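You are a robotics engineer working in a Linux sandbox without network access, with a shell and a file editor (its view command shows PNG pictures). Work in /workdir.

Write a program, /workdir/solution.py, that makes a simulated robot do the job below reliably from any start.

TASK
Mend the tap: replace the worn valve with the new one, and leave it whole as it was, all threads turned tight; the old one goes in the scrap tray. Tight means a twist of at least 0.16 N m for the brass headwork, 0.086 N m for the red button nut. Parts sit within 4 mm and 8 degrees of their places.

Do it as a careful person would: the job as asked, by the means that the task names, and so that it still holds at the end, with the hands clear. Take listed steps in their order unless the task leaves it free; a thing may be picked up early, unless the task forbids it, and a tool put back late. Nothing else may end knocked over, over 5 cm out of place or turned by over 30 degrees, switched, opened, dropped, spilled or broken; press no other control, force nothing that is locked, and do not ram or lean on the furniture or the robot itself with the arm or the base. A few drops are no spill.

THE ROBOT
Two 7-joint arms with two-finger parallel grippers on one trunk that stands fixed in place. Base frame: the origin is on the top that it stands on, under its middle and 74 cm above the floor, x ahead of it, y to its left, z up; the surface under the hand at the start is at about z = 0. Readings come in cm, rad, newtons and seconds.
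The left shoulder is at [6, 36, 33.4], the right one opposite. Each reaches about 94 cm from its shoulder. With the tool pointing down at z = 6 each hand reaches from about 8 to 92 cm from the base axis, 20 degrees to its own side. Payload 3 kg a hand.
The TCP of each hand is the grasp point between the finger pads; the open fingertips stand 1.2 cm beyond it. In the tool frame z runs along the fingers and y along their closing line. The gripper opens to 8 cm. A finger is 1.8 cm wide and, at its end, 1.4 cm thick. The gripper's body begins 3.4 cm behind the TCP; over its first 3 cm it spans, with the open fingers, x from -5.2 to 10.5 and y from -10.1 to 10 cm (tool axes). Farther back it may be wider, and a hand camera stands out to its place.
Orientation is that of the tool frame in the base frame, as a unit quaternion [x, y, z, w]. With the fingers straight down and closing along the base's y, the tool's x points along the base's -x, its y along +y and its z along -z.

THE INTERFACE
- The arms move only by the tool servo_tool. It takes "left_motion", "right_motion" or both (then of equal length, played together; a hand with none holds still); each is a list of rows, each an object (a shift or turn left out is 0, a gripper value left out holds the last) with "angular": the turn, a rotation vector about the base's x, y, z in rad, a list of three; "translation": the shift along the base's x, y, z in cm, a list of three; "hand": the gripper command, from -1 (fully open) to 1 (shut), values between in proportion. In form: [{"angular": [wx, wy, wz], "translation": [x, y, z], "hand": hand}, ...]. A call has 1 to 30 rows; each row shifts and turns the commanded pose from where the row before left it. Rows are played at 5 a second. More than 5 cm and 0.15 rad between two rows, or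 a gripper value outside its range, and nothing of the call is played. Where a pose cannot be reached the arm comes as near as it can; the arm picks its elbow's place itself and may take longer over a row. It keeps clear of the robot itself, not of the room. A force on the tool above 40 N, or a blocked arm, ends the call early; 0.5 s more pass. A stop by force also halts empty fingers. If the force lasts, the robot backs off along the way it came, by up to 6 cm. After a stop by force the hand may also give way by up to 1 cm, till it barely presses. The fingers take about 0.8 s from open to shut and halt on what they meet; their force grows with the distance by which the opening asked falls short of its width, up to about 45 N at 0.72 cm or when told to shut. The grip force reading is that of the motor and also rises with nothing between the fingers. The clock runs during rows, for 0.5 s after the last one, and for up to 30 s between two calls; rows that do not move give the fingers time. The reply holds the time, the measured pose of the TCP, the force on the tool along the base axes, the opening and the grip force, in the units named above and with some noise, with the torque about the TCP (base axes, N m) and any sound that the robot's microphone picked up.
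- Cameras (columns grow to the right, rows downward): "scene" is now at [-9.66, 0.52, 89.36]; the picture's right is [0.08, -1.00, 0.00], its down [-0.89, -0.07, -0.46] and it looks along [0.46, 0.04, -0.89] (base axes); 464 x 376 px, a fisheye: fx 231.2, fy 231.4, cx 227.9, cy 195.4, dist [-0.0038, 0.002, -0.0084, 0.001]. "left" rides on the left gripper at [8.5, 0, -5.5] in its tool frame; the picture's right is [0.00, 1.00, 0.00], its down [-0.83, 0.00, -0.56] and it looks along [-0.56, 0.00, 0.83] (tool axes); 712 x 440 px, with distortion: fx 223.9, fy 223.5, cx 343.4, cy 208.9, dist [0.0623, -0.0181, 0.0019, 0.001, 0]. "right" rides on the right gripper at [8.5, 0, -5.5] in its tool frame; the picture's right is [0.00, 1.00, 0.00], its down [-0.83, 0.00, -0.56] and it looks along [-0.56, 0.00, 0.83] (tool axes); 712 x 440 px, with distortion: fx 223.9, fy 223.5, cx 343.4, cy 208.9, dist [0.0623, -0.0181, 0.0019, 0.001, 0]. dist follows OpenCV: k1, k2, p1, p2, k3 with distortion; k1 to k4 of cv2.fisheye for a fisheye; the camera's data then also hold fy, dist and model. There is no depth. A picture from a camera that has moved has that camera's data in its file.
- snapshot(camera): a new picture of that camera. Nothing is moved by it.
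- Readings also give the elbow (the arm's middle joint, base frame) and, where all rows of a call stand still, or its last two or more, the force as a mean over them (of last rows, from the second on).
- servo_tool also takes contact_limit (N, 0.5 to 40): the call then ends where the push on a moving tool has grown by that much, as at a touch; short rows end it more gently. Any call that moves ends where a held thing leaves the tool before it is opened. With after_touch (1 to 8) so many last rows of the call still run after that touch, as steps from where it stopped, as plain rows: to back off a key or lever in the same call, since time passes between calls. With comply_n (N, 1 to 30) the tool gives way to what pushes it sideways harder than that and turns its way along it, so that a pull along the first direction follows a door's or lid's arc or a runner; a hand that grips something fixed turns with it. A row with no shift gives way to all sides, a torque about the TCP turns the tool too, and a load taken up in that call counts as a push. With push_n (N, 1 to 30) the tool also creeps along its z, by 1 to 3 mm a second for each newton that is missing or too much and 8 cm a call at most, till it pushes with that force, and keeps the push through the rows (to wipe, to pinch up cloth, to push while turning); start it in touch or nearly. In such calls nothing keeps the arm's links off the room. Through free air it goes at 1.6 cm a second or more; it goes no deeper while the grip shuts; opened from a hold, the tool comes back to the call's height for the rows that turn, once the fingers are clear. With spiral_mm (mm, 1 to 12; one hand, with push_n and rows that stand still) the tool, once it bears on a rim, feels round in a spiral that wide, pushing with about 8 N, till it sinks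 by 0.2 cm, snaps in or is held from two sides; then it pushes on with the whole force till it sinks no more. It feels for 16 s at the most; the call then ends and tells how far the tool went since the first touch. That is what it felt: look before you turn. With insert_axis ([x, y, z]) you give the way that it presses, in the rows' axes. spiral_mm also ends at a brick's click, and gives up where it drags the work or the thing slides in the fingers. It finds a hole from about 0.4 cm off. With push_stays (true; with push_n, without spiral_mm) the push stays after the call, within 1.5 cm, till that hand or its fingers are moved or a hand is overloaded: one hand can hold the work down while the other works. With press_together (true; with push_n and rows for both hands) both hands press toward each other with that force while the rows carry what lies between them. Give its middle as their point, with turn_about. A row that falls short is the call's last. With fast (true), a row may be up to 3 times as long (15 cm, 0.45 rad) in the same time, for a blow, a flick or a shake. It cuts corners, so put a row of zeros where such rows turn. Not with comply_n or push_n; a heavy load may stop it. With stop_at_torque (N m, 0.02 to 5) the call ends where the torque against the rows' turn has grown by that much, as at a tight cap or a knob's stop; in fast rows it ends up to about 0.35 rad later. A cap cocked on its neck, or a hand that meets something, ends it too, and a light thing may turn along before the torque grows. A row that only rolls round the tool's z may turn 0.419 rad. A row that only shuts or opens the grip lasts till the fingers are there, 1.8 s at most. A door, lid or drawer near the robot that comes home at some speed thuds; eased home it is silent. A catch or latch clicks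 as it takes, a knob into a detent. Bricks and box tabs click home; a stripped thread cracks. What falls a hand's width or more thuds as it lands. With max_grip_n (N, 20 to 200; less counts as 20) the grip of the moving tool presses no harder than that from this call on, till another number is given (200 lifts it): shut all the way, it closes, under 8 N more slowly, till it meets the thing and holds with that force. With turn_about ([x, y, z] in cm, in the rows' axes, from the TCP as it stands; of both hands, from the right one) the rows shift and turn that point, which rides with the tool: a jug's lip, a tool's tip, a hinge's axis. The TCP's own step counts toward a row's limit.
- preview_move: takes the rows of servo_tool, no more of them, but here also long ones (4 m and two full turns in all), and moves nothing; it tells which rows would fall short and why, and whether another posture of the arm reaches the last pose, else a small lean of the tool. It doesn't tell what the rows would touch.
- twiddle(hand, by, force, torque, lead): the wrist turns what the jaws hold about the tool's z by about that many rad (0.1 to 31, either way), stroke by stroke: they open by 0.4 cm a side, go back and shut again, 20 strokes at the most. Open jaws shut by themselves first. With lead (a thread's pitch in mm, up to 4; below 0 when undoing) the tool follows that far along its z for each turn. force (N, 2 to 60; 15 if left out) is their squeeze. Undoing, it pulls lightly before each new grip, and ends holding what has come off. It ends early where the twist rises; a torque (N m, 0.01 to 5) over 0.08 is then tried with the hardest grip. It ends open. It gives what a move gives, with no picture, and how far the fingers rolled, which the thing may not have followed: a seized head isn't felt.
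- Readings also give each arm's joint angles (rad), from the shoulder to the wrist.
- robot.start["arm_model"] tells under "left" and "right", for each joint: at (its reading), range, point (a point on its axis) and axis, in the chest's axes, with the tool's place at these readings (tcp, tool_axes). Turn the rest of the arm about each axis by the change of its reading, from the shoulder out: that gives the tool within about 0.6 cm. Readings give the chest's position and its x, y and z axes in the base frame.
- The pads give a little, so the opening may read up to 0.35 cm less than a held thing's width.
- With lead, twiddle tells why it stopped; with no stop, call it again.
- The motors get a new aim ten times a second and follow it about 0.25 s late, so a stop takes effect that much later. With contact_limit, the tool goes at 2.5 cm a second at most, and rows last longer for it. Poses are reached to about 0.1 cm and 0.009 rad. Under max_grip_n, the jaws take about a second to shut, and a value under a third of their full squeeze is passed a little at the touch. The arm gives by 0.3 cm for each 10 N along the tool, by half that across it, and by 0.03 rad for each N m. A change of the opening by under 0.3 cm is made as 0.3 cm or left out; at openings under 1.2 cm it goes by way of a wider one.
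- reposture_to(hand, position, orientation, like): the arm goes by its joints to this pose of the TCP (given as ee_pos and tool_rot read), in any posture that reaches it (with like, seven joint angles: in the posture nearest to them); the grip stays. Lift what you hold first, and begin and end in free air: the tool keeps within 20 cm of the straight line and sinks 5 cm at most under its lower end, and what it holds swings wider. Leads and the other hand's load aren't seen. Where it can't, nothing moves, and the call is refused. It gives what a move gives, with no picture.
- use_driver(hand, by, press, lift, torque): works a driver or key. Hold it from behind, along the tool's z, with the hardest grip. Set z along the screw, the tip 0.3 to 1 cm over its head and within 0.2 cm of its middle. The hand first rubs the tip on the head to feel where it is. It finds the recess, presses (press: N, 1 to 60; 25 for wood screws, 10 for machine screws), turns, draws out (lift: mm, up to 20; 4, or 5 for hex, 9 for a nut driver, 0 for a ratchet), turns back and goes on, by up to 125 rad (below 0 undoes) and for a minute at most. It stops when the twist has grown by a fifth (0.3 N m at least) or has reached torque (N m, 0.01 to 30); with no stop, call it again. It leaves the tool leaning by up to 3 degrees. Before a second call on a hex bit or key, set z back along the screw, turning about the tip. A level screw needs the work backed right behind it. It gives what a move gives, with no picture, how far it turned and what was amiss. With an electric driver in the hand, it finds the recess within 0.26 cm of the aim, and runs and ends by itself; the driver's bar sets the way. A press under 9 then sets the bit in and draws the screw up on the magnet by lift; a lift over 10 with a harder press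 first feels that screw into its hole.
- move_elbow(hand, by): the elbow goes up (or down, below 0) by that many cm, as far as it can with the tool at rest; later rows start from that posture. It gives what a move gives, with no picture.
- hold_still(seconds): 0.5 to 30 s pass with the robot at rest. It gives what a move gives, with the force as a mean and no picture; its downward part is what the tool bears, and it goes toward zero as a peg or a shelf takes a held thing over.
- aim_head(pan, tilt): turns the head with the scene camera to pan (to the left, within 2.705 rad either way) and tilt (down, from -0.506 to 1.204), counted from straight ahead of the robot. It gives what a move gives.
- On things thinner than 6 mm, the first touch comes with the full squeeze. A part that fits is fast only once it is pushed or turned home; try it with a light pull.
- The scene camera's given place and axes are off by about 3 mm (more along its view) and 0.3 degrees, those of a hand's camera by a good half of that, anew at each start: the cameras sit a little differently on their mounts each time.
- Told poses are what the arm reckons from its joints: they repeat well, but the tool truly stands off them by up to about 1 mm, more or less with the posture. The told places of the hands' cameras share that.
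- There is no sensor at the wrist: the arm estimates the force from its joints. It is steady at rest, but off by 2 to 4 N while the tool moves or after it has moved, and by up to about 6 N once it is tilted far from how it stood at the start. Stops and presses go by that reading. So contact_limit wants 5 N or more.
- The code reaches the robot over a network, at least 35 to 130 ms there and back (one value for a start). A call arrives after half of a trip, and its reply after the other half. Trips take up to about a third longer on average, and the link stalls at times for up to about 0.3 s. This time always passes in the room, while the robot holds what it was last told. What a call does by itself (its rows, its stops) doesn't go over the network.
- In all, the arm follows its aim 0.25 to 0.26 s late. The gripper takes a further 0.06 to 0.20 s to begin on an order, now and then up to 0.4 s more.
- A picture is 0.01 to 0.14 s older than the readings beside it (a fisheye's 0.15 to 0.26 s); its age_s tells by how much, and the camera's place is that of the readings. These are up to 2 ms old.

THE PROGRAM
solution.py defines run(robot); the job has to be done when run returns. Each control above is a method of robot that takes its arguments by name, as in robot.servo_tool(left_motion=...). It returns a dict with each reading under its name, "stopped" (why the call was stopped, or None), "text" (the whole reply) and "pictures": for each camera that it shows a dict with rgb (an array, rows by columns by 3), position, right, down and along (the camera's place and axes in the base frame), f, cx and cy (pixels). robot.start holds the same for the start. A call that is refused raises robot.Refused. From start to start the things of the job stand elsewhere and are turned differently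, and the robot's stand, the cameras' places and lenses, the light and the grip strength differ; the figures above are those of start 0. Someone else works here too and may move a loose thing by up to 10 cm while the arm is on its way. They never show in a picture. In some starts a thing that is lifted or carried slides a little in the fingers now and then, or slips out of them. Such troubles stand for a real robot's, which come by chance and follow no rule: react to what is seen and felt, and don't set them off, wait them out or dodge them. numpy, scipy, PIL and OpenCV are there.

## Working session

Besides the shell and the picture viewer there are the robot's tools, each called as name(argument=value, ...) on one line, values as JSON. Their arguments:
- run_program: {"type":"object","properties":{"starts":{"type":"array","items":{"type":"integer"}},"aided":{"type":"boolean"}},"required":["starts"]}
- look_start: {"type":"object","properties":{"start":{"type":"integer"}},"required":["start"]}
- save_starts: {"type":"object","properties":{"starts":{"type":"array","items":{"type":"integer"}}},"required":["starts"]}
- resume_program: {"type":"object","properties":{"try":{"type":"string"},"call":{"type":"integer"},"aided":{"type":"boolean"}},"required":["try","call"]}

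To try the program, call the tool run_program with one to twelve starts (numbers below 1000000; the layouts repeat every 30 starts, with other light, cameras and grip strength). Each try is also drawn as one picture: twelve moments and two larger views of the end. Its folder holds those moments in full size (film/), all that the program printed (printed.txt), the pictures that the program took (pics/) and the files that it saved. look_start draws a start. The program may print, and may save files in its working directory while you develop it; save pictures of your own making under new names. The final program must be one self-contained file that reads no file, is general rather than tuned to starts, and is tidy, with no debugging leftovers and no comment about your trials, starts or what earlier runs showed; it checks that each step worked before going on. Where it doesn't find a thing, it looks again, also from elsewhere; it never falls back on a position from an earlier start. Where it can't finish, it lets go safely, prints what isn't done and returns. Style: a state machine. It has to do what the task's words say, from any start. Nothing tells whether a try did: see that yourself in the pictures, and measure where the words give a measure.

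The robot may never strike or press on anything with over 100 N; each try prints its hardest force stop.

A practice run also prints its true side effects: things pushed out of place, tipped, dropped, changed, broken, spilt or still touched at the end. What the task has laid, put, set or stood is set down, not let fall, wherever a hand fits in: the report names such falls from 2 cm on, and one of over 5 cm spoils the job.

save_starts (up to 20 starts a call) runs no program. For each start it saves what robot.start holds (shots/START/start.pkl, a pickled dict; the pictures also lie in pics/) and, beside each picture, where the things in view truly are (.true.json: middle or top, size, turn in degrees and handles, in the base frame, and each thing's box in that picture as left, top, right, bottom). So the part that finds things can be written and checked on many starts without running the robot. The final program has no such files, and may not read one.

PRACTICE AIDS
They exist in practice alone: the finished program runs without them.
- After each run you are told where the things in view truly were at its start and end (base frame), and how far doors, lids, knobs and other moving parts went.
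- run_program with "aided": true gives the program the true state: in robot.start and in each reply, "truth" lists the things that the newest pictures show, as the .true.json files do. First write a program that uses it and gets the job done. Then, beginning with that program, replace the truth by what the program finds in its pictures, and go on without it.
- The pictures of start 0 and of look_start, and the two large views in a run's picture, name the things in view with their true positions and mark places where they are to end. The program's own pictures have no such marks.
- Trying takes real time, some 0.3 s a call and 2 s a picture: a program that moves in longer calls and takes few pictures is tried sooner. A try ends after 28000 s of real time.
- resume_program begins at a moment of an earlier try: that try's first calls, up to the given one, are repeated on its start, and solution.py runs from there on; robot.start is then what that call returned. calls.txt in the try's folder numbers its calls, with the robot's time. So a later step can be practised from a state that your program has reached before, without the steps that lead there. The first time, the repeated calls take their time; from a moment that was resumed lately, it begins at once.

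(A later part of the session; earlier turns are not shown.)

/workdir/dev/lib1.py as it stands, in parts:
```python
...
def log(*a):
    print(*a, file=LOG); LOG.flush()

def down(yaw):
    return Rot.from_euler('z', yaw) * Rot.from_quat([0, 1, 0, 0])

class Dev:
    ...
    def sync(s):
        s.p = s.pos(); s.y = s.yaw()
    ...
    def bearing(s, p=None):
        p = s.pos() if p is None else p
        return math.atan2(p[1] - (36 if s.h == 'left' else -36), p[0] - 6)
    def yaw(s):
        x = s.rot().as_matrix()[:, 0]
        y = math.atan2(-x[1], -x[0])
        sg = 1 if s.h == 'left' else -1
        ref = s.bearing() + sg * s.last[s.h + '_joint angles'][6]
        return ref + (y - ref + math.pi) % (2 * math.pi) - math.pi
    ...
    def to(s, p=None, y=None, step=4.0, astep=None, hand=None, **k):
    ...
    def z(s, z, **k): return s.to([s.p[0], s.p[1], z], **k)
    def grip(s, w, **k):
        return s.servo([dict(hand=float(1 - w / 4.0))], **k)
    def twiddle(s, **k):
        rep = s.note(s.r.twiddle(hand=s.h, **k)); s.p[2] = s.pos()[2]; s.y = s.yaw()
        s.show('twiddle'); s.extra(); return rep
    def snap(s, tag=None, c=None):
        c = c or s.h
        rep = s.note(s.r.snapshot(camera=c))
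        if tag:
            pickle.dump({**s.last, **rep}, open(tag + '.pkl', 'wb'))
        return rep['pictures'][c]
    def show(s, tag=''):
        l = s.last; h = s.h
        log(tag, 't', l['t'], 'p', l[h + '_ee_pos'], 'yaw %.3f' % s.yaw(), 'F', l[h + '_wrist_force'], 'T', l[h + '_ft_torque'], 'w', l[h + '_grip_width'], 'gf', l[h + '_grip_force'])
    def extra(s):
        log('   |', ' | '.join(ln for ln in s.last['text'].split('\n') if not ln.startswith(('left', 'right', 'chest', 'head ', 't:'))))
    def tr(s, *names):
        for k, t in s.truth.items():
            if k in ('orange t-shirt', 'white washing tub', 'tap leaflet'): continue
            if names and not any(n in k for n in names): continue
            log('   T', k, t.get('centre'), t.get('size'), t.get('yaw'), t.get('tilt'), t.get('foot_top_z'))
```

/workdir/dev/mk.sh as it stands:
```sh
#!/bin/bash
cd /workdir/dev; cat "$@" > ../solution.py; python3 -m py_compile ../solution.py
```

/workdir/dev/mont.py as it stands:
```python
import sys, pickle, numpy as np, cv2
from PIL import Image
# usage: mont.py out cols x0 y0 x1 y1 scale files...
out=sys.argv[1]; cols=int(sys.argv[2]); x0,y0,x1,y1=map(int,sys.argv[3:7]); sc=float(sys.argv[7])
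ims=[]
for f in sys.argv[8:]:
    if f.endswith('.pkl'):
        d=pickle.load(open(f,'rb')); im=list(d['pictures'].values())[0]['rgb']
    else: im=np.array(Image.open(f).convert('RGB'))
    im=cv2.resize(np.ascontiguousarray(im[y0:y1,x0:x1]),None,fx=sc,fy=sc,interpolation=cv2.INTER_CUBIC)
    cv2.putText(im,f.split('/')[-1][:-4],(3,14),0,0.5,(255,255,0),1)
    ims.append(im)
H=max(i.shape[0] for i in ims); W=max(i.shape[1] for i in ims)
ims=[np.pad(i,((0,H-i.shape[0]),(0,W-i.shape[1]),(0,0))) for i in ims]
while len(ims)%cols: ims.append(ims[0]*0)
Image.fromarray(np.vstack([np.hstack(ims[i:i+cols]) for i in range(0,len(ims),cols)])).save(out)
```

```bash
cd /workdir; cat runs/012_start0/log.txt
```

```text
free- cmd 2.373 yaw 2.375 Tz -0.03 q7 -0.997  
free- cmd 2.353 yaw 2.358 Tz 0.0 q7 -0.981  
free- cmd 2.333 yaw 2.341 Tz 0.08 q7 -0.963  
free- cmd 2.313 yaw 2.316 Tz -0.07 q7 -0.939  
free+ cmd 2.333 yaw 2.336 Tz 0.01 q7 -0.956  
free+ cmd 2.353 yaw 2.359 Tz -0.11 q7 -0.981  
free+ cmd 2.373 yaw 2.375 Tz -0.24 q7 -0.997  
free+ cmd 2.393 yaw 2.394 Tz -0.05 q7 -1.014  
grip cmd 2.393 yaw 2.393 Tz -0.04 q7 -1.014 -88.0 [22.5, 7.6, 12.3] tap -124.0 
cw cmd 2.373 yaw 2.382 Tz 0.15 q7 -1.004  
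cw cmd 2.353 yaw 2.364 Tz 0.13 q7 -0.986  
cw cmd 2.333 yaw 2.344 Tz 0.06 q7 -0.967  
cw cmd 2.313 yaw 2.327 Tz 0.15 q7 -0.949 -90.0 [22.5, 7.6, 12.3] tap -124.0 
cw cmd 2.293 yaw 2.307 Tz 0.16 q7 -0.932  
cw cmd 2.273 yaw 2.290 Tz 0.23 q7 -0.915  
cw cmd 2.253 yaw 2.268 Tz 0.29 q7 -0.892  
cw cmd 2.233 yaw 2.248 Tz 0.17 q7 -0.874 -94.0 [22.5, 7.6, 12.3] tap -124.0 
cw cmd 2.213 yaw 2.230 Tz 0.26 q7 -0.857  
cw cmd 2.193 yaw 2.204 Tz 0.15 q7 -0.829  
cw cmd 2.173 yaw 2.188 Tz 0.36 q7 -0.812  
cw cmd 2.153 yaw 2.172 Tz 0.46 q7 -0.798 -97.0 [22.5, 7.6, 12.3] tap -124.0 
cw cmd 2.133 yaw 2.147 Tz 0.47 q7 -0.775  
cw cmd 2.113 yaw 2.133 Tz 0.29 q7 -0.761  
cw cmd 2.093 yaw 2.103 Tz 0.23 q7 -0.721  
cw cmd 2.073 yaw 2.087 Tz 0.3 q7 -0.714 -97.0 [22.5, 7.6, 12.3] tap -124.0 
cw cmd 2.013 yaw 2.026 Tz 0.26 q7 -0.656  
cw cmd 1.953 yaw 1.970 Tz 0.24 q7 -0.602 -97.0 [22.5, 7.6, 12.3] tap -124.0 
cw cmd 1.893 yaw 1.906 Tz -0.11 q7 -0.531  
cw cmd 1.833 yaw 1.847 Tz 0.12 q7 -0.473 -97.0 [22.5, 7.6, 12.3] tap -124.0 
cw cmd 1.773 yaw 1.783 Tz 0.06 q7 -0.415  
cw cmd 1.713 yaw 1.721 Tz 0.01 q7 -0.36 -97.0 [22.5, 7.6, 12.3] tap -124.0 
cw cmd 1.653 yaw 1.666 Tz -0.06 q7 -0.298  
cw cmd 1.593 yaw 1.605 Tz 0.21 q7 -0.241 -97.0 [22.5, 7.6, 12.3] tap -124.0 
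cw cmd 1.533 yaw 1.545 Tz 0.19 q7 -0.183  
cw cmd 1.473 yaw 1.482 Tz 0.11 q7 -0.115 -97.0 [22.5, 7.6, 12.3] tap -124.0 
ccw cmd 1.513 yaw 1.504 Tz -0.46 q7 -0.141  
ccw cmd 1.553 yaw 1.543 Tz -0.28 q7 -0.182  
ccw cmd 1.593 yaw 1.582 Tz -0.35 q7 -0.216  
ccw cmd 1.633 yaw 1.626 Tz -0.23 q7 -0.265 -96.0 [22.5, 7.6, 12.3] tap -124.0 
ccw cmd 1.673 yaw 1.669 Tz -0.45 q7 -0.302  
ccw cmd 1.713 yaw 1.711 Tz -0.43 q7 -0.346  
ccw cmd 1.753 yaw 1.745 Tz -0.21 q7 -0.386  
ccw cmd 1.793 yaw 1.786 Tz -0.27 q7 -0.421 -94.0 [22.5, 7.6, 12.3] tap -124.0 
ccw cmd 1.833 yaw 1.822 Tz -0.4 q7 -0.463  
ccw cmd 1.873 yaw 1.867 Tz -0.48 q7 -0.494  
ccw cmd 1.913 yaw 1.906 Tz -0.11 q7 -0.539  
ccw cmd 1.953 yaw 1.946 Tz -0.21 q7 -0.579 -93.0 [22.5, 7.6, 12.3] tap -124.0 
ccw cmd 1.993 yaw 1.994 Tz -0.18 q7 -0.632  
ccw cmd 2.033 yaw 2.033 Tz -0.23 q7 -0.665  
ccw cmd 2.073 yaw 2.071 Tz -0.05 q7 -0.707  
ccw cmd 2.113 yaw 2.112 Tz -0.22 q7 -0.747 -93.0 [22.5, 7.6, 12.3] tap -124.0 
```

```bash
cd /workdir/dev && cat > e10.py <<'EOF'
def run(robot):
    d = Dev(robot)
    def tz(): return d.last['right_ft_torque'][2]
    for i in range(14):
        a = tz()
        d.grip(0, max_grip_n=200); b = tz()
        d.to(y=d.y - (0.08 if i < 10 else 0.3), astep=0.04); c = tz(); y1 = d.yaw(); q1 = d.last['right_joint angles'][6]
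        d.grip(2.6); e = tz(); y2 = d.yaw(); q2 = d.last['right_joint angles'][6]
        d.snap(); t = d.truth['brass headwork']
        log('open %.2f grip %.2f load %.2f released %.2f  diff %.2f | dyaw %.4f dq7 %.3f | head %s' % (a, b, c, e, c - e, y1 - y2, q1 - q2, t['yaw']), d.last['right_grip_width'])
EOF
./mk.sh lib1.py e10.py
```

```text
(no output)
```

resume_program(try="011_start0", call=232, aided=true)

```text
start 0: the program ran to its end; ended at 425 s after 56 calls; force stops 0; side effects: none; picture: runs/013_start0/film.png
truly, at the start (base frame, cm): pillar tap middle [21.2, 8.4, 4.8], turned -124.0 degrees; new valve middle [27.3, 26.7, 2.6], turned -92.0 degrees; bell cover middle [22.5, 7.6, 11.0], turned -124.0 degrees; cross handle middle [22.5, 7.6, 14.4], turned -124.0 degrees; scrap top [29.6, -24.2, 0.4], turned -96.0 degrees; tap leaflet middle [49.3, 43.3, 13.3], turned -84.0 degrees; orange t-shirt middle [59.3, 3.9, 3.6], its own corners (two of the hem, then the upper outer ends) [[51.4, 3.5, 0.5], [58.6, 4.3, 0.5], [64.2, -5.9, 0.5], [53.8, 11.6, 0.5]], the middle of its top edge [67.7, 1.6, 0.9], 21% lying open; white washing tub middle [59.0, 3.0, 4.5], turned -90.0 degrees; spares board middle [27.3, 26.7, 0.5], turned -92.0 degrees
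truly, at the end (base frame, cm): pillar tap middle [21.2, 8.4, 4.8], turned -124.0 degrees; bell cover middle [36.9, 1.0, 1.5], turned -124.0 degrees; black spindle collar middle [20.0, -9.0, 0.6], turned -124.0 degrees; cross handle middle [28.0, -9.0, 0.7], turned -124.0 degrees; brass headwork middle [22.5, 7.6, 12.3], turned -97.0 degrees; red button nut middle [27.9, -9.0, 1.9], turned 31.0 degrees; worn valve middle [29.6, -24.2, 2.1], turned -147.0 degrees; scrap top [29.6, -24.2, 0.4], turned -96.0 degrees; spares board middle [27.3, 26.7, 0.5], turned -92.0 degrees; tap leaflet middle [49.3, 43.3, 13.3], turned -84.0 degrees; scrap tray middle [29.6, -24.2, 1.3], turned -96.0 degrees; white washing tub middle [59.0, 3.0, 4.5], turned -90.0 degrees; orange t-shirt middle [59.3, 3.9, 3.6], its own corners (two of the hem, then the upper outer ends) [[51.4, 3.5, 0.5], [58.6, 4.3, 0.5], [64.2, -5.9, 0.5], [53.8, 11.6, 0.5]], the middle of its top edge [67.7, 1.6, 0.9], 21% lying open
```

```bash
cd /workdir; cat runs/013_start0/log.txt
```

```text
open 0.05 grip 0.06 load 0.23 released -0.06  diff 0.29 | dyaw 0.0100 dq7 -0.009 | head -90.0 2.58
open -0.06 grip -0.07 load 0.12 released -0.21  diff 0.33 | dyaw 0.0089 dq7 -0.009 | head -94.0 2.59
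open -0.21 grip -0.19 load 0.35 released -0.02  diff 0.37 | dyaw 0.0179 dq7 -0.018 | head -97.0 2.59
open -0.02 grip 0.04 load 0.20 released -0.23  diff 0.43 | dyaw 0.0072 dq7 -0.003 | head -97.0 2.61
open -0.23 grip -0.19 load 0.23 released -0.17  diff 0.40 | dyaw 0.0161 dq7 -0.018 | head -97.0 2.62
open -0.17 grip -0.13 load 0.00 released -0.16  diff 0.16 | dyaw 0.0100 dq7 -0.009 | head -97.0 2.64
open -0.16 grip 0.02 load 0.04 released -0.03  diff 0.07 | dyaw 0.0084 dq7 -0.008 | head -97.0 2.66
open -0.03 grip 0.01 load 0.02 released 0.10  diff -0.08 | dyaw 0.0084 dq7 -0.008 | head -97.0 2.64
open 0.10 grip 0.13 load -0.07 released -0.20  diff 0.13 | dyaw -0.0028 dq7 0.000 | head -97.0 2.62
open -0.20 grip -0.21 load -0.18 released 0.01  diff -0.19 | dyaw 0.0085 dq7 -0.007 | head -97.0 2.59
open 0.01 grip 0.00 load 0.18 released -0.06  diff 0.24 | dyaw -0.0016 dq7 0.000 | head -97.0 2.59
open -0.06 grip -0.05 load 0.01 released -0.17  diff 0.18 | dyaw 0.0000 dq7 0.000 | head -97.0 2.62
open -0.17 grip -0.17 load 0.01 released -0.02  diff 0.03 | dyaw 0.0000 dq7 -0.002 | head -97.0 2.66
open -0.02 grip -0.09 load 0.22 released -0.20  diff 0.42 | dyaw 0.0082 dq7 -0.009 | head -97.0 2.62
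```

```bash
cd /workdir/dev && cat > e11.py <<'EOF'
def run(robot):
    d = Dev(robot)
    c = np.array([22.5, 7.6])
    def pick(xy, z, y, w, f=25):
        d.z(20); d.to([*xy, 20], y, hand=w); d.z(z + 2); d.z(z, step=1)
        d.grip(0, max_grip_n=f); d.show('grip'); d.z(20)
    def fit(y, z0, z1, w, tag, name):
        d.to([*c, 20], y); d.z(z0); d.snap(tag + '0'); d.tr(name)
        d.z(z1, step=0.15, contact_limit=6); d.show('down'); d.snap(tag + '1'); d.tr(name)
        if w: d.grip(w); d.z(d.p[2] + 2, step=1); d.snap(tag + '2'); d.tr(name)
    pick([27.9, -9.0], 2.7, 1.2, 3)
    d.to([36, -8, 20]); d.z(2); d.z(1, step=0.1, contact_limit=6); d.grip(3)
    pick([36.9, 1.0], 2.5, np.radians(56), 6)
    fit(np.radians(56), 16, 12.3, 6, 'b', 'bell')
    pick([20, -9.0], 1.4, np.radians(56), 3.5)
    fit(np.radians(56), 17.5, 13.5, 3.5, 'c', 'collar')
    pick([28, -9.0], 1.35, np.radians(101), 5)
    fit(np.radians(101 + 27), 17.5, 14.7, 5, 'h', 'handle')
    pick([36, -8.0], 1.4, 1.2, 3)
    d.to([*c, 20]); b = d.bearing(); lo, hi = b - 1.85, b + 3.35
    fit(hi, 17.5, 16.2, 0, 'n', 'nut')
    d.to(y=lo, push_n=4); d.show('turn'); d.extra(); d.snap(); d.tr('nut')
    d.sync(); z = d.p[2]; d.p[:2] = c
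    d.z(z + 0.3, step=0.1, contact_limit=5); d.show('pull'); d.z(z)
    for i in range(3):
        rep = d.twiddle(by=31, force=15, lead=1.0, torque=0.13); d.snap(); d.tr('nut', 'handle', 'pillar')
        if rep['stopped']: break
EOF
./mk.sh lib1.py e11.py
```

```text
(no output)
```

resume_program(try="013_start0", call=288, aided=true)

```text
start 0: the program ran to its end; ended at 652 s after 72 calls; force stops 0; side effects: none; picture: runs/014_start0/film.png
truly, at the start (base frame, cm): pillar tap middle [21.2, 8.4, 4.8], turned -124.0 degrees; new valve middle [27.3, 26.7, 2.6], turned -92.0 degrees; bell cover middle [22.5, 7.6, 11.0], turned -124.0 degrees; cross handle middle [22.5, 7.6, 14.4], turned -124.0 degrees; scrap top [29.6, -24.2, 0.4], turned -96.0 degrees; tap leaflet middle [49.3, 43.3, 13.3], turned -84.0 degrees; orange t-shirt middle [59.3, 3.9, 3.6], its own corners (two of the hem, then the upper outer ends) [[51.4, 3.5, 0.5], [58.6, 4.3, 0.5], [64.2, -5.9, 0.5], [53.8, 11.6, 0.5]], the middle of its top edge [67.7, 1.6, 0.9], 21% lying open; white washing tub middle [59.0, 3.0, 4.5], turned -90.0 degrees; spares board middle [27.3, 26.7, 0.5], turned -92.0 degrees
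truly, at the end (base frame, cm): pillar tap middle [21.2, 8.4, 4.8], turned -124.0 degrees; bell cover middle [22.4, 7.6, 11.0], turned -124.0 degrees; black spindle collar middle [22.4, 7.6, 13.1], turned -122.0 degrees; cross handle middle [22.5, 7.6, 14.4], turned -87.0 degrees; red button nut middle [22.5, 7.6, 15.6], turned -107.0 degrees; worn valve middle [29.6, -24.2, 2.1], turned -147.0 degrees; scrap top [29.6, -24.2, 0.4], turned -96.0 degrees; spares board middle [27.3, 26.7, 0.5], turned -92.0 degrees; tap leaflet middle [49.3, 43.3, 13.3], turned -84.0 degrees; scrap tray middle [29.6, -24.2, 1.3], turned -96.0 degrees; orange t-shirt middle [59.3, 3.9, 3.6], its own corners (two of the hem, then the upper outer ends) [[51.4, 3.5, 0.5], [58.6, 4.3, 0.5], [64.2, -5.9, 0.5], [53.8, 11.6, 0.5]], the middle of its top edge [67.7, 1.6, 0.9], 21% lying open; white washing tub middle [59.0, 3.0, 4.5], turned -90.0 degrees
```

```bash
cd /workdir; cat runs/014_start0/log.txt; tail -3 runs/014_start0/calls.txt; python3 dev/mont.py /tmp/m.png 6 270 170 420 350 2 runs/014_start0/{b0,b1,b2,c0,c1,c2,h0,h1,h2,n0,n1}.pkl
```

```text
grip t 431.6 p [27.88, -9.05, 2.8] yaw 1.197 F [-0.3, 0.8, 0.5] T [-0.21, -0.03, -0.11] w 1.81 gf 26.1
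STOPPED stopped in row 9 (right hand): the force on the tool changed by as much as was asked; the 
grip t 446.1 p [36.82, 0.94, 2.5] yaw 0.972 F [-0.2, -0.7, 0.1] T [0.06, 0.04, -0.16] w 4.04 gf 22.0
   T bell cover [22.5, 7.6, 15.0] [4.0, 4.2, 3.0] -124.0 0 [13.5, 16.5]
down t 455.4 p [22.44, 7.6, 12.24] yaw 0.972 F [0.4, 1.7, 0.1] T [-0.21, -0.07, 0.08] w 4.04 gf 22.0
   T bell cover [22.5, 7.6, 11.2] [4.0, 4.2, 3.0] -124.0 0 [9.7, 12.7]
   T bell cover [22.5, 7.6, 11.0] [4.0, 4.2, 3.0] -124.0 0 [9.5, 12.5]
grip t 465.0 p [19.92, -9.04, 1.32] yaw 0.977 F [-0.3, 0.8, 1.2] T [-0.1, 0.0, 0.02] w 2.02 gf 22.2
   T black spindle collar [22.4, 7.6, 16.7] [2.0, 2.1, 1.2] -124.0 0 [16.1, 17.3]
STOPPED stopped in row 26 (right hand): the force on the tool changed by as much as was asked; the
down t 476.9 p [22.49, 7.59, 13.81] yaw 0.977 F [0.6, -0.1, 1.7] T [-0.04, 0.06, -0.04] w 2.02 gf 21.2
   T black spindle collar [22.5, 7.6, 13.1] [2.0, 2.1, 1.2] -124.0 0 [12.5, 13.7]
   T black spindle collar [22.5, 7.6, 13.1] [2.0, 2.1, 1.2] -124.0 0 [12.5, 13.7]
grip t 486.2 p [28.0, -9.05, 1.33] yaw 1.759 F [0.7, -0.1, -0.1] T [0.08, 0.1, 0.02] w 2.94 gf 26.6
   T cross handle [22.4, 7.6, 16.8] [5.8, 5.8, 1.3] -97.0 0 [16.2, 17.5]
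STOPPED stopped in row 18 (right hand): the force on the tool changed by as much as was asked; the
down t 494.5 p [22.47, 7.58, 15.08] yaw 2.230 F [-0.1, -1.2, 0.7] T [0.17, -0.04, 0.06] w 2.92 gf 25.5
   T cross handle [22.4, 7.6, 14.4] [5.8, 5.8, 1.3] -97.0 0 [13.7, 15.1]
   T cross handle [22.5, 7.6, 14.4] [5.8, 5.8, 1.3] -97.0 0 [13.7, 15.0]
grip t 503.4 p [36.0, -8.06, 1.4] yaw 1.195 F [0.0, -0.7, 0.0] T [0.07, -0.17, -0.22] w 1.84 gf 21.3
   T red button nut [22.4, 7.5, 16.7] [1.9, 1.9, 1.2] -137.0 0 [16.1, 17.3]
STOPPED stopped in row 6 (right hand): the force on the tool changed by as much as was asked; the 
down t 511.7 p [22.51, 7.6, 16.95] yaw 4.560 F [1.0, -0.4, 0.2] T [0.1, 0.06, -0.07] w 1.81 gf 25.9
   T red button nut [22.5, 7.6, 16.1] [1.9, 1.9, 1.2] -141.0 0 [15.5, 16.7]
turn t 516.2 p [22.54, 7.6, 16.85] yaw -0.649 F [1.1, -1.1, 4.1] T [-0.09, 0.23, 0.15] w 1.81 gf 25.8
   | stops so far: 2, the hardest at 80 N
   T red button nut [22.5, 7.6, 16.0] [1.9, 1.9, 1.2] -81.0 0 [15.4, 16.6]
STOPPED stopped in row 4 (right hand): the force on the tool changed by as much as was asked; the 
pull t 518.0 p [22.54, 7.59, 16.85] yaw -0.643 F [0.8, -0.5, 0.1] T [0.04, 0.2, 0.11] w 1.81 gf 26.0
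twiddle t 577.5 p [22.5, 7.6, 16.53] yaw -0.470 F [1.3, -0.8, -1.0] T [0.23, 0.12, -0.03] w 2.9 gf 0.1
   | stops so far: 2, the hardest at 80 N | fingers rolled: 15.533 | strokes: 6
   T pillar tap [21.2, 8.4, 4.8] [14.0, 16.0, 9.5] -124.0 0 [0.0, 9.5]
   T cross handle [22.5, 7.6, 14.4] [5.8, 5.8, 1.3] -97.0 0 [13.7, 15.0]
   T red button nut [22.5, 7.6, 15.8] [1.9, 1.9, 1.2] 102.0 0 [15.2, 16.4]
twiddle t 652.3 p [22.48, 7.64, 16.29] yaw 2.154 F [0.6, 0.9, -1.2] T [-0.17, 0.09, -0.07] w 2.9 gf 0.2
   | stops so far: 2, the hardest at 80 N | fingers rolled: 15.795 | strokes: 8 | stopped: the twist at the wrist rose to the torque asked for
   T pillar tap [21.2, 8.4, 4.8] [14.0, 16.0, 9.5] -124.0 0 [0.0, 9.5]
   T cross handle [22.5, 7.6, 14.4] [5.8, 5.8, 1.3] -87.0 0 [13.7, 15.0]
   T red button nut [22.5, 7.6, 15.6] [1.9, 1.9, 1.2] -107.0 0 [15.0, 16.2]
358 577.6 s snapshot
359 652.3 s twiddle
360 652.4 s snapshot
```

View /tmp/m.png

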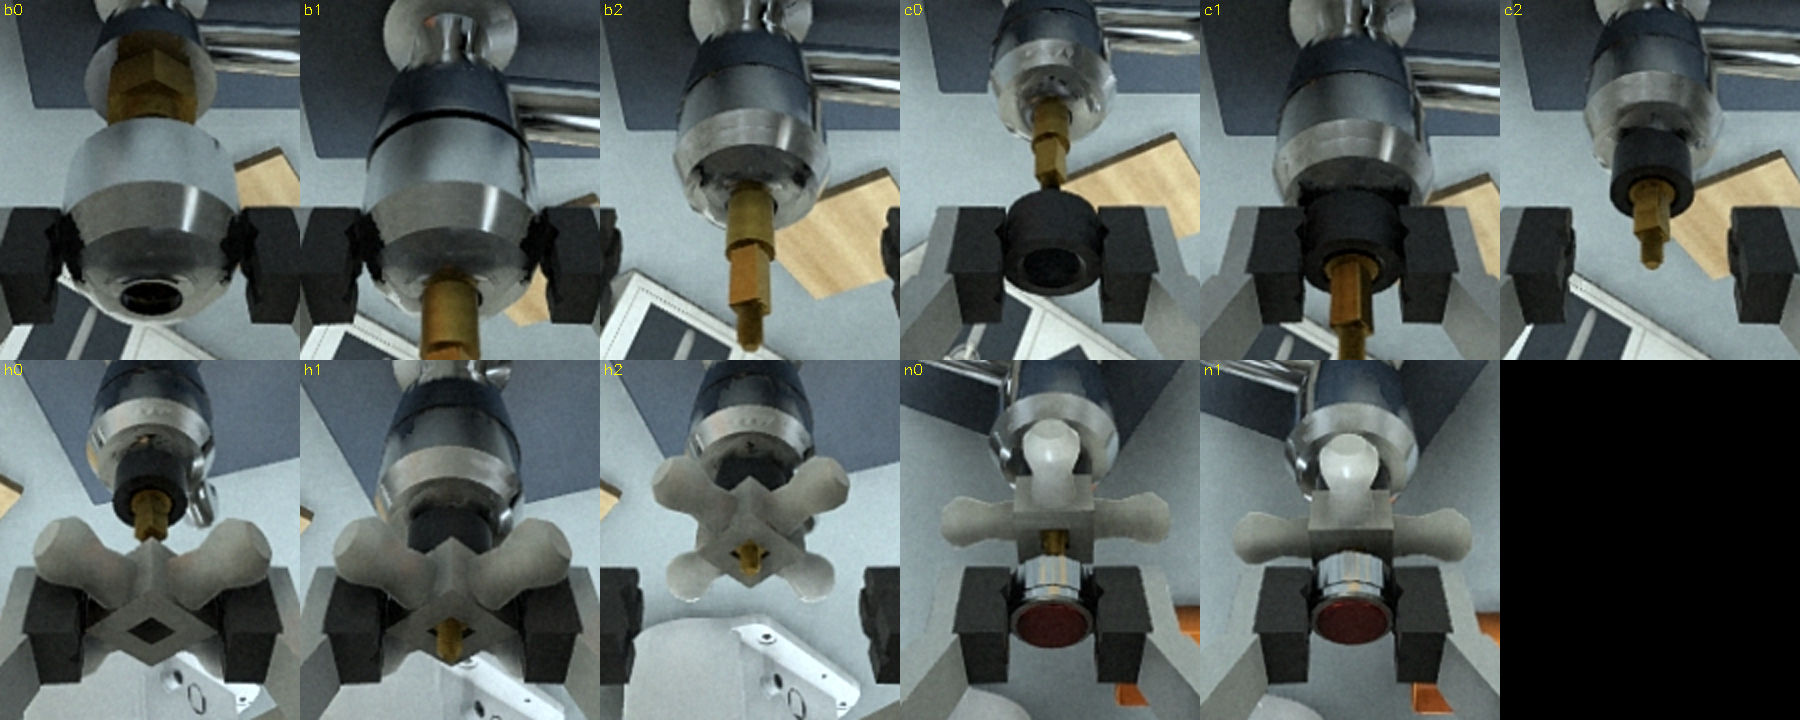

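```bash
cd /workdir/dev && cat > e12.py <<'EOF'
def run(robot):
    d = Dev(robot)
    def tz(tag, snap=False):
        l = d.last
        s = ''
        if snap:
            d.snap(); s = 'nut %s handle %s tap %s' % tuple(d.truth[k]['yaw'] for k in ('red button nut', 'cross handle', 'pillar tap'))
        ex = [ln for ln in l['text'].split('\n') if not ln.startswith(('left', 'right', 'chest', 'head ', 't:', 'stops so'))]
        log(tag, 'cmd %.3f' % d.y, 'lag %.3f' % (d.yaw() - d.y), 'Tz', l['right_ft_torque'][2], 'w', l['right_grip_width'], l['right_grip_force'], s, ex or '')
    d.z(16.45)
    for f in (20, 30, 200):
        d.to(y=3.0); d.grip(0, max_grip_n=f); tz('grip %d' % f, True)
        for i in range(9): d.to(y=d.y - 0.1, astep=0.05); tz('cw', i % 3 == 2)
        d.grip(3)
    d.z(18); d.to(y=np.radians(-87 + 225), hand=5); d.z(15.1, step=1); d.grip(0); tz('handle', True)
    for i in range(16): d.to(y=d.y - 0.08, astep=0.04); tz('cw', i % 2 == 1)
EOF
./mk.sh lib1.py e12.py
```

```text
(no output)
```

resume_program(try="014_start0", call=360, aided=true)

```text
start 0: the program ran to its end; ended at 719 s after 78 calls; force stops 0; side effects: tp handle is still touched; picture: runs/015_start0/film.png
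truly, at the start (base frame, cm): pillar tap middle [21.2, 8.4, 4.8], turned -124.0 degrees; new valve middle [27.3, 26.7, 2.6], turned -92.0 degrees; bell cover middle [22.5, 7.6, 11.0], turned -124.0 degrees; cross handle middle [22.5, 7.6, 14.4], turned -124.0 degrees; scrap top [29.6, -24.2, 0.4], turned -96.0 degrees; tap leaflet middle [49.3, 43.3, 13.3], turned -84.0 degrees; orange t-shirt middle [59.3, 3.9, 3.6], its own corners (two of the hem, then the upper outer ends) [[51.4, 3.5, 0.5], [58.6, 4.3, 0.5], [64.2, -5.9, 0.5], [53.8, 11.6, 0.5]], the middle of its top edge [67.7, 1.6, 0.9], 21% lying open; white washing tub middle [59.0, 3.0, 4.5], turned -90.0 degrees; spares board middle [27.3, 26.7, 0.5], turned -92.0 degrees
truly, at the end (base frame, cm): pillar tap middle [21.2, 8.4, 4.8], turned -124.0 degrees; bell cover middle [22.4, 7.6, 11.0], turned -124.0 degrees; black spindle collar middle [22.4, 7.6, 13.1], turned -122.0 degrees; cross handle middle [22.5, 7.6, 14.4], turned -160.0 degrees; red button nut middle [22.5, 7.6, 15.6], turned 160.0 degrees; worn valve middle [29.6, -24.2, 2.1], turned -147.0 degrees; scrap top [29.6, -24.2, 0.4], turned -96.0 degrees; spares board middle [27.3, 26.7, 0.5], turned -92.0 degrees; tap leaflet middle [49.3, 43.3, 13.3], turned -84.0 degrees; scrap tray middle [29.6, -24.2, 1.3], turned -96.0 degrees; orange t-shirt middle [59.3, 3.9, 3.6], its own corners (two of the hem, then the upper outer ends) [[51.4, 3.5, 0.5], [58.6, 4.3, 0.5], [64.2, -5.9, 0.5], [53.8, 11.6, 0.5]], the middle of its top edge [67.7, 1.6, 0.9], 21% lying open; white washing tub middle [59.0, 3.0, 4.5], turned -90.0 degrees
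```

```bash
cd /workdir; cat runs/015_start0/log.txt
```

```text
grip 20 cmd 3.000 lag -0.002 Tz -0.16 w 1.83 16.6 nut -107.0 handle -87.0 tap -124.0 
cw cmd 2.900 lag 0.001 Tz -0.09 w 1.81 17.9  
cw cmd 2.800 lag -0.000 Tz -0.09 w 1.8 17.0  
cw cmd 2.700 lag -0.002 Tz 0.22 w 1.81 18.6 nut -107.0 handle -87.0 tap -124.0 
cw cmd 2.600 lag 0.001 Tz 0.05 w 1.83 19.5  
cw cmd 2.500 lag 0.001 Tz -0.18 w 1.84 19.2  
cw cmd 2.400 lag -0.004 Tz -0.17 w 1.83 18.8 nut -108.0 handle -87.0 tap -124.0 
cw cmd 2.300 lag -0.001 Tz -0.08 w 1.81 18.2  
cw cmd 2.200 lag 0.004 Tz 0.0 w 1.78 17.2  
cw cmd 2.100 lag 0.002 Tz -0.01 w 1.81 17.6 nut -108.0 handle -87.0 tap -124.0 
grip 30 cmd 3.000 lag -0.000 Tz -0.1 w 1.81 25.8 nut -108.0 handle -87.0 tap -124.0 
cw cmd 2.900 lag -0.001 Tz 0.14 w 1.8 24.9  
cw cmd 2.800 lag 0.002 Tz 0.1 w 1.78 25.3  
cw cmd 2.700 lag 0.002 Tz 0.0 w 1.8 25.5 nut -110.0 handle -87.0 tap -124.0 
cw cmd 2.600 lag 0.005 Tz -0.01 w 1.81 25.8  
cw cmd 2.500 lag -0.001 Tz 0.08 w 1.81 26.3  
cw cmd 2.400 lag -0.001 Tz 0.16 w 1.81 26.4 nut -110.0 handle -87.0 tap -124.0 
cw cmd 2.300 lag -0.003 Tz 0.02 w 1.81 25.1  
cw cmd 2.200 lag -0.001 Tz -0.19 w 1.78 25.2  
cw cmd 2.100 lag 0.006 Tz -0.01 w 1.78 24.5 nut -111.0 handle -88.0 tap -124.0 
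grip 200 cmd 3.000 lag 0.001 Tz -0.1 w 1.78 44.8 nut -111.0 handle -87.0 tap -124.0 
cw cmd 2.900 lag 0.005 Tz 0.14 w 1.78 44.9  
cw cmd 2.800 lag 0.006 Tz 0.13 w 1.77 44.5  
cw cmd 2.700 lag 0.006 Tz -0.04 w 1.77 45.4 nut -115.0 handle -88.0 tap -124.0 
cw cmd 2.600 lag 0.005 Tz 0.19 w 1.77 44.6  
cw cmd 2.500 lag 0.007 Tz 0.22 w 1.77 44.1  
cw cmd 2.400 lag 0.010 Tz 0.13 w 1.77 45.2 nut -128.0 handle -88.0 tap -124.0 
cw cmd 2.300 lag 0.010 Tz 0.14 w 1.78 44.7  
cw cmd 2.200 lag 0.005 Tz 0.16 w 1.8 45.2  
cw cmd 2.100 lag 0.003 Tz 0.05 w 1.8 45.2 nut -129.0 handle -88.0 tap -124.0 
handle cmd 2.409 lag -0.001 Tz 0.03 w 2.9 44.9 nut -128.0 handle -87.0 tap -124.0 
cw cmd 2.329 lag 0.008 Tz 0.35 w 2.9 44.7  
cw cmd 2.249 lag 0.011 Tz 0.27 w 2.9 44.9 nut -136.0 handle -95.0 tap -124.0 
cw cmd 2.169 lag 0.010 Tz 0.4 w 2.9 44.8  
cw cmd 2.089 lag 0.013 Tz 0.48 w 2.9 45.0 nut -145.0 handle -104.0 tap -124.0 
cw cmd 2.009 lag 0.011 Tz 0.53 w 2.9 45.0  
cw cmd 1.929 lag 0.018 Tz 0.52 w 2.9 45.3 nut -154.0 handle -113.0 tap -124.0 
cw cmd 1.849 lag 0.023 Tz 0.54 w 2.9 44.6  
cw cmd 1.769 lag 0.025 Tz 0.76 w 2.88 45.5 nut -162.0 handle -122.0 tap -124.0 
cw cmd 1.689 lag 0.030 Tz 1.18 w 2.88 45.3  
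cw cmd 1.609 lag 0.032 Tz 1.05 w 2.88 44.8 nut -171.0 handle -130.0 tap -124.0 
cw cmd 1.529 lag 0.031 Tz 1.18 w 2.88 45.4  
cw cmd 1.449 lag 0.020 Tz 0.89 w 2.88 44.8 nut 180.0 handle -140.0 tap -124.0 
cw cmd 1.369 lag 0.013 Tz 0.29 w 2.9 44.9  
cw cmd 1.289 lag 0.003 Tz 0.33 w 2.9 44.9 nut 169.0 handle -151.0 tap -124.0 
cw cmd 1.209 lag 0.004 Tz 0.31 w 2.9 44.7  
cw cmd 1.129 lag 0.005 Tz 0.27 w 2.9 45.0 nut 160.0 handle -160.0 tap -124.0 
```

```bash
cd /workdir/dev && cat > e13.py <<'EOF'
def run(robot):
    d = Dev(robot)
    c = np.array([22.5, 7.6])
    def tz(tag, snap=False):
        l = d.last
        s = ''
        if snap:
            d.snap(); s = 'head %s handle %s tap %s' % tuple(d.truth[k]['yaw'] for k in ('brass headwork', 'cross handle', 'pillar tap'))
        ex = [ln for ln in l['text'].split('\n') if not ln.startswith(('left', 'right', 'chest', 'head ', 't:', 'stops so'))]
        log(tag, 'cmd %.3f' % d.y, 'lag %.3f' % (d.yaw() - d.y), 'Tz', l['right_ft_torque'][2], s, ex or '')
    def pick(xy, z, y, w, f=25):
        d.z(20); d.to([*xy, 20], y, hand=w); d.z(z + 2); d.z(z, step=1)
        d.grip(0, max_grip_n=f); d.z(20)
    pick([27.9, -9.0], 2.7, 1.2, 3)
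    d.to([36, -8, 20]); d.z(2); d.z(1, step=0.1, contact_limit=6); d.grip(3)
    pick([28, -9.0], 1.35, np.radians(101), 5, 200)
    d.to([*c, 20], np.radians(128)); d.z(17); d.z(15.2, step=0.15, contact_limit=6); tz('on', True)
    for i in range(8): d.to(y=d.y + 0.05, astep=0.05); tz('ccw', True)
    for i in range(26): d.to(y=d.y - 0.07, astep=0.04); tz('cw', True)
EOF
./mk.sh lib1.py e13.py
```

```text
(no output)
```

resume_program(try="013_start0", call=288, aided=true)

```text
start 0: the program ran to its end; ended at 486 s after 88 calls; force stops 0; side effects: tp handle is still touched; picture: runs/016_start0/film.png
truly, at the start (base frame, cm): pillar tap middle [21.2, 8.4, 4.8], turned -124.0 degrees; new valve middle [27.3, 26.7, 2.6], turned -92.0 degrees; bell cover middle [22.5, 7.6, 11.0], turned -124.0 degrees; cross handle middle [22.5, 7.6, 14.4], turned -124.0 degrees; scrap top [29.6, -24.2, 0.4], turned -96.0 degrees; tap leaflet middle [49.3, 43.3, 13.3], turned -84.0 degrees; orange t-shirt middle [59.3, 3.9, 3.6], its own corners (two of the hem, then the upper outer ends) [[51.4, 3.5, 0.5], [58.6, 4.3, 0.5], [64.2, -5.9, 0.5], [53.8, 11.6, 0.5]], the middle of its top edge [67.7, 1.6, 0.9], 21% lying open; white washing tub middle [59.0, 3.0, 4.5], turned -90.0 degrees; spares board middle [27.3, 26.7, 0.5], turned -92.0 degrees
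truly, at the end (base frame, cm): pillar tap middle [22.5, 9.2, 4.8], turned 171.0 degrees; bell cover middle [36.9, 1.0, 1.5], turned -124.0 degrees; black spindle collar middle [20.0, -9.0, 0.6], turned -124.0 degrees; cross handle middle [22.2, 7.7, 14.5], turned -173.0 degrees; brass headwork middle [22.2, 7.7, 12.3], turned -163.0 degrees; red button nut middle [36.0, -8.0, 0.6], turned 31.0 degrees; worn valve middle [29.6, -24.2, 2.1], turned -147.0 degrees; scrap top [29.6, -24.2, 0.4], turned -96.0 degrees; spares board middle [27.3, 26.7, 0.5], turned -92.0 degrees; tap leaflet middle [49.3, 43.3, 13.3], turned -84.0 degrees; scrap tray middle [29.6, -24.2, 1.3], turned -96.0 degrees; orange t-shirt middle [59.3, 3.9, 3.6], its own corners (two of the hem, then the upper outer ends) [[51.4, 3.5, 0.5], [58.6, 4.3, 0.5], [64.2, -5.9, 0.5], [53.8, 11.6, 0.5]], the middle of its top edge [67.7, 1.6, 0.9], 21% lying open; white washing tub middle [59.0, 3.0, 4.5], turned -90.0 degrees
```

```bash
cd /workdir; cat runs/016_start0/log.txt
```

```text
STOPPED stopped in row 9 (right hand): the force on the tool changed by as much as was asked; the 
on cmd 2.234 lag -0.004 Tz -0.2 head -97.0 handle -97.0 tap -124.0 
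ccw cmd 2.284 lag -0.005 Tz 0.04 head -97.0 handle -94.0 tap -124.0 
ccw cmd 2.334 lag -0.007 Tz -0.02 head -97.0 handle -92.0 tap -124.0 
ccw cmd 2.384 lag -0.009 Tz 0.02 head -97.0 handle -89.0 tap -124.0 
ccw cmd 2.434 lag -0.016 Tz -0.14 head -96.0 handle -86.0 tap -124.0 
ccw cmd 2.484 lag -0.013 Tz -0.29 head -93.0 handle -83.0 tap -124.0 
ccw cmd 2.534 lag -0.019 Tz -0.28 head -91.0 handle -81.0 tap -124.0 
ccw cmd 2.584 lag -0.014 Tz -0.28 head -88.0 handle -78.0 tap -124.0 
ccw cmd 2.634 lag -0.016 Tz -0.33 head -85.0 handle -75.0 tap -124.0 
cw cmd 2.564 lag -0.004 Tz -0.09 head -85.0 handle -78.0 tap -124.0 
cw cmd 2.494 lag 0.000 Tz 0.04 head -85.0 handle -82.0 tap -124.0 
cw cmd 2.424 lag -0.004 Tz 0.12 head -85.0 handle -86.0 tap -124.0 
cw cmd 2.354 lag -0.001 Tz -0.05 head -85.0 handle -90.0 tap -124.0 
cw cmd 2.284 lag -0.007 Tz -0.09 head -85.0 handle -94.0 tap -124.0 
cw cmd 2.214 lag 0.000 Tz 0.26 head -88.0 handle -98.0 tap -124.0 
cw cmd 2.144 lag 0.003 Tz 0.33 head -92.0 handle -102.0 tap -124.0 
cw cmd 2.074 lag 0.004 Tz 0.28 head -96.0 handle -106.0 tap -124.0 
cw cmd 2.004 lag 0.035 Tz 1.34 head -97.0 handle -108.0 tap -124.0 
cw cmd 1.934 lag 0.053 Tz 1.69 head -99.0 handle -110.0 tap -126.0 
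cw cmd 1.864 lag 0.055 Tz 1.68 head -102.0 handle -113.0 tap -129.0 
cw cmd 1.794 lag 0.053 Tz 1.74 head -106.0 handle -117.0 tap -132.0 
cw cmd 1.724 lag 0.047 Tz 1.56 head -110.0 handle -121.0 tap -137.0 
cw cmd 1.654 lag 0.051 Tz 1.6 head -114.0 handle -125.0 tap -141.0 
cw cmd 1.584 lag 0.053 Tz 1.67 head -118.0 handle -129.0 tap -145.0 
cw cmd 1.514 lag 0.050 Tz 1.77 head -122.0 handle -133.0 tap -149.0 
cw cmd 1.444 lag 0.043 Tz 1.38 head -127.0 handle -137.0 tap -153.0 
cw cmd 1.374 lag 0.041 Tz 1.69 head -131.0 handle -141.0 tap -157.0 
cw cmd 1.304 lag 0.051 Tz 1.61 head -134.0 handle -145.0 tap -161.0 
cw cmd 1.234 lag 0.057 Tz 1.88 head -138.0 handle -148.0 tap -164.0 
cw cmd 1.164 lag 0.051 Tz 1.63 head -142.0 handle -153.0 tap -169.0 
cw cmd 1.094 lag 0.048 Tz 1.54 head -147.0 handle -157.0 tap -173.0 
cw cmd 1.024 lag 0.051 Tz 1.85 head -150.0 handle -161.0 tap -177.0 
cw cmd 0.954 lag 0.049 Tz 1.67 head -154.0 handle -165.0 tap 179.0 
cw cmd 0.884 lag 0.043 Tz 1.44 head -159.0 handle -169.0 tap 174.0 
cw cmd 0.814 lag 0.042 Tz 1.48 head -163.0 handle -173.0 tap 171.0 
```

```bash
cd /workdir/dev && cat > e14.py <<'EOF'
def run(robot):
    d = Dev(robot)
    d.to([28, 0, 25], 1.2)
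    first = [True]
    def prev(p, yaw, tilt):
        R1 = Rot.from_euler('z', yaw) * Rot.from_euler('y', -tilt) * Rot.from_quat([0, 1, 0, 0])
        R0 = down(yaw)
        up = np.array([p[0], p[1], 18.])
        n = 6
        rows = [dict(translation=((up - d.p) / n).tolist(), angular=[0, 0, (yaw - d.y) / n]) for _ in range(n)]
        rv = (R1 * R0.inv()).as_rotvec()
        # lean first, on the way
        rows = []
        Rp = down(d.y)
        for i in range(1, n + 1):
            Ri = Rot.from_euler('z', d.y + (yaw - d.y) * i / n) * Rot.from_euler('y', -tilt * i / n) * Rot.from_quat([0, 1, 0, 0])
            rows.append(dict(translation=((up - d.p) / n).tolist(), angular=(Ri * Rp.inv()).as_rotvec().tolist())); Rp = Ri
        rows += [dict(translation=[0, 0, (p[2] - 18) / 2])] * 2
        rep = robot.preview_move(right_motion=rows)
        if first[0]: log(rep); first[0] = False
        return rep['text']
    seen = {}
    for p in [(22, 32), (22, 37), (22, 42), (27, 42), (32, 42), (27, 47), (19, 30), (24, -24), (25, -25), (22, -27), (19, -20)]:
        b = math.atan2(p[1] + 36, p[0] - 6)
        line = ''
        for rel, tilt in [(0, 0), (-1.3, 0), (1.8, 0), (3.14, 0), (0, 0.3), (3.14, -0.3), (3.14, -0.55), (-0.4, 0.3), (2.6, -0.4), (0, -0.4), (3.14, 0.3)]:
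            t = prev([*p, 3.6], b + rel, tilt)
            k = seen.setdefault(t, len(seen)); line += ' %2d' % k
        log(p, 'r %.1f' % math.hypot(p[0] - 6, p[1] + 36), line)
    for t, k in seen.items(): log(k, t[:260].replace('\n', ' / '))
    for i, y in enumerate([4.4, -0.6] * 2):
        d.to(y=y, stop_at_torque=0.03 * (i + 1)); d.show('free roll'); d.extra()
EOF
./mk.sh lib1.py e14.py
```

```text
(no output)
```

run_program(starts=[2])

```text
start 2: the program ran to its end; ended at 21 s after 126 calls; force stops 0; side effects: none; picture: runs/017_start2/film.png
truly, at the start (base frame, cm): pillar tap middle [23.0, 9.9, 4.8], turned -115.0 degrees; new valve middle [27.0, 42.0, 2.6], turned -90.0 degrees; bell cover middle [24.3, 9.3, 11.0], turned -115.0 degrees; cross handle middle [24.3, 9.3, 14.4], turned -115.0 degrees; scrap top [31.6, -13.3, 0.4], turned -73.0 degrees; tap leaflet middle [49.2, 55.8, 13.3], turned -92.0 degrees; spares board middle [27.0, 42.0, 0.5], turned -90.0 degrees; orange t-shirt middle [59.3, 18.9, 3.6], its own corners (two of the hem, then the upper outer ends) [[51.4, 18.5, 0.5], [58.6, 19.3, 0.5], [64.2, 9.1, 0.5], [53.8, 26.6, 0.5]], the middle of its top edge [67.7, 16.6, 0.9], 21% lying open; white washing tub middle [59.0, 18.0, 4.5], turned -90.0 degrees; scrap tray middle [31.6, -13.3, 1.3], turned -73.0 degrees
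truly, at the end (base frame, cm): pillar tap middle [23.0, 9.9, 4.8], turned -115.0 degrees; new valve middle [27.0, 42.0, 2.6], turned -90.0 degrees; bell cover middle [24.3, 9.3, 11.0], turned -115.0 degrees; cross handle middle [24.3, 9.3, 14.4], turned -115.0 degrees; red button nut middle [24.3, 9.3, 15.6], turned -115.0 degrees; scrap top [31.6, -13.3, 0.4], turned -73.0 degrees; scrap tray middle [31.6, -13.3, 1.3], turned -73.0 degrees; tap leaflet middle [49.2, 55.8, 13.3], turned -92.0 degrees; spares board middle [27.0, 42.0, 0.5], turned -90.0 degrees; orange t-shirt middle [59.3, 18.9, 3.6], its own corners (two of the hem, then the upper outer ends) [[51.4, 18.5, 0.5], [58.6, 19.3, 0.5], [64.2, 9.1, 0.5], [53.8, 26.6, 0.5]], the middle of its top edge [67.7, 16.6, 0.9], 21% lying open; white washing tub middle [59.0, 18.0, 4.5], turned -90.0 degrees
```

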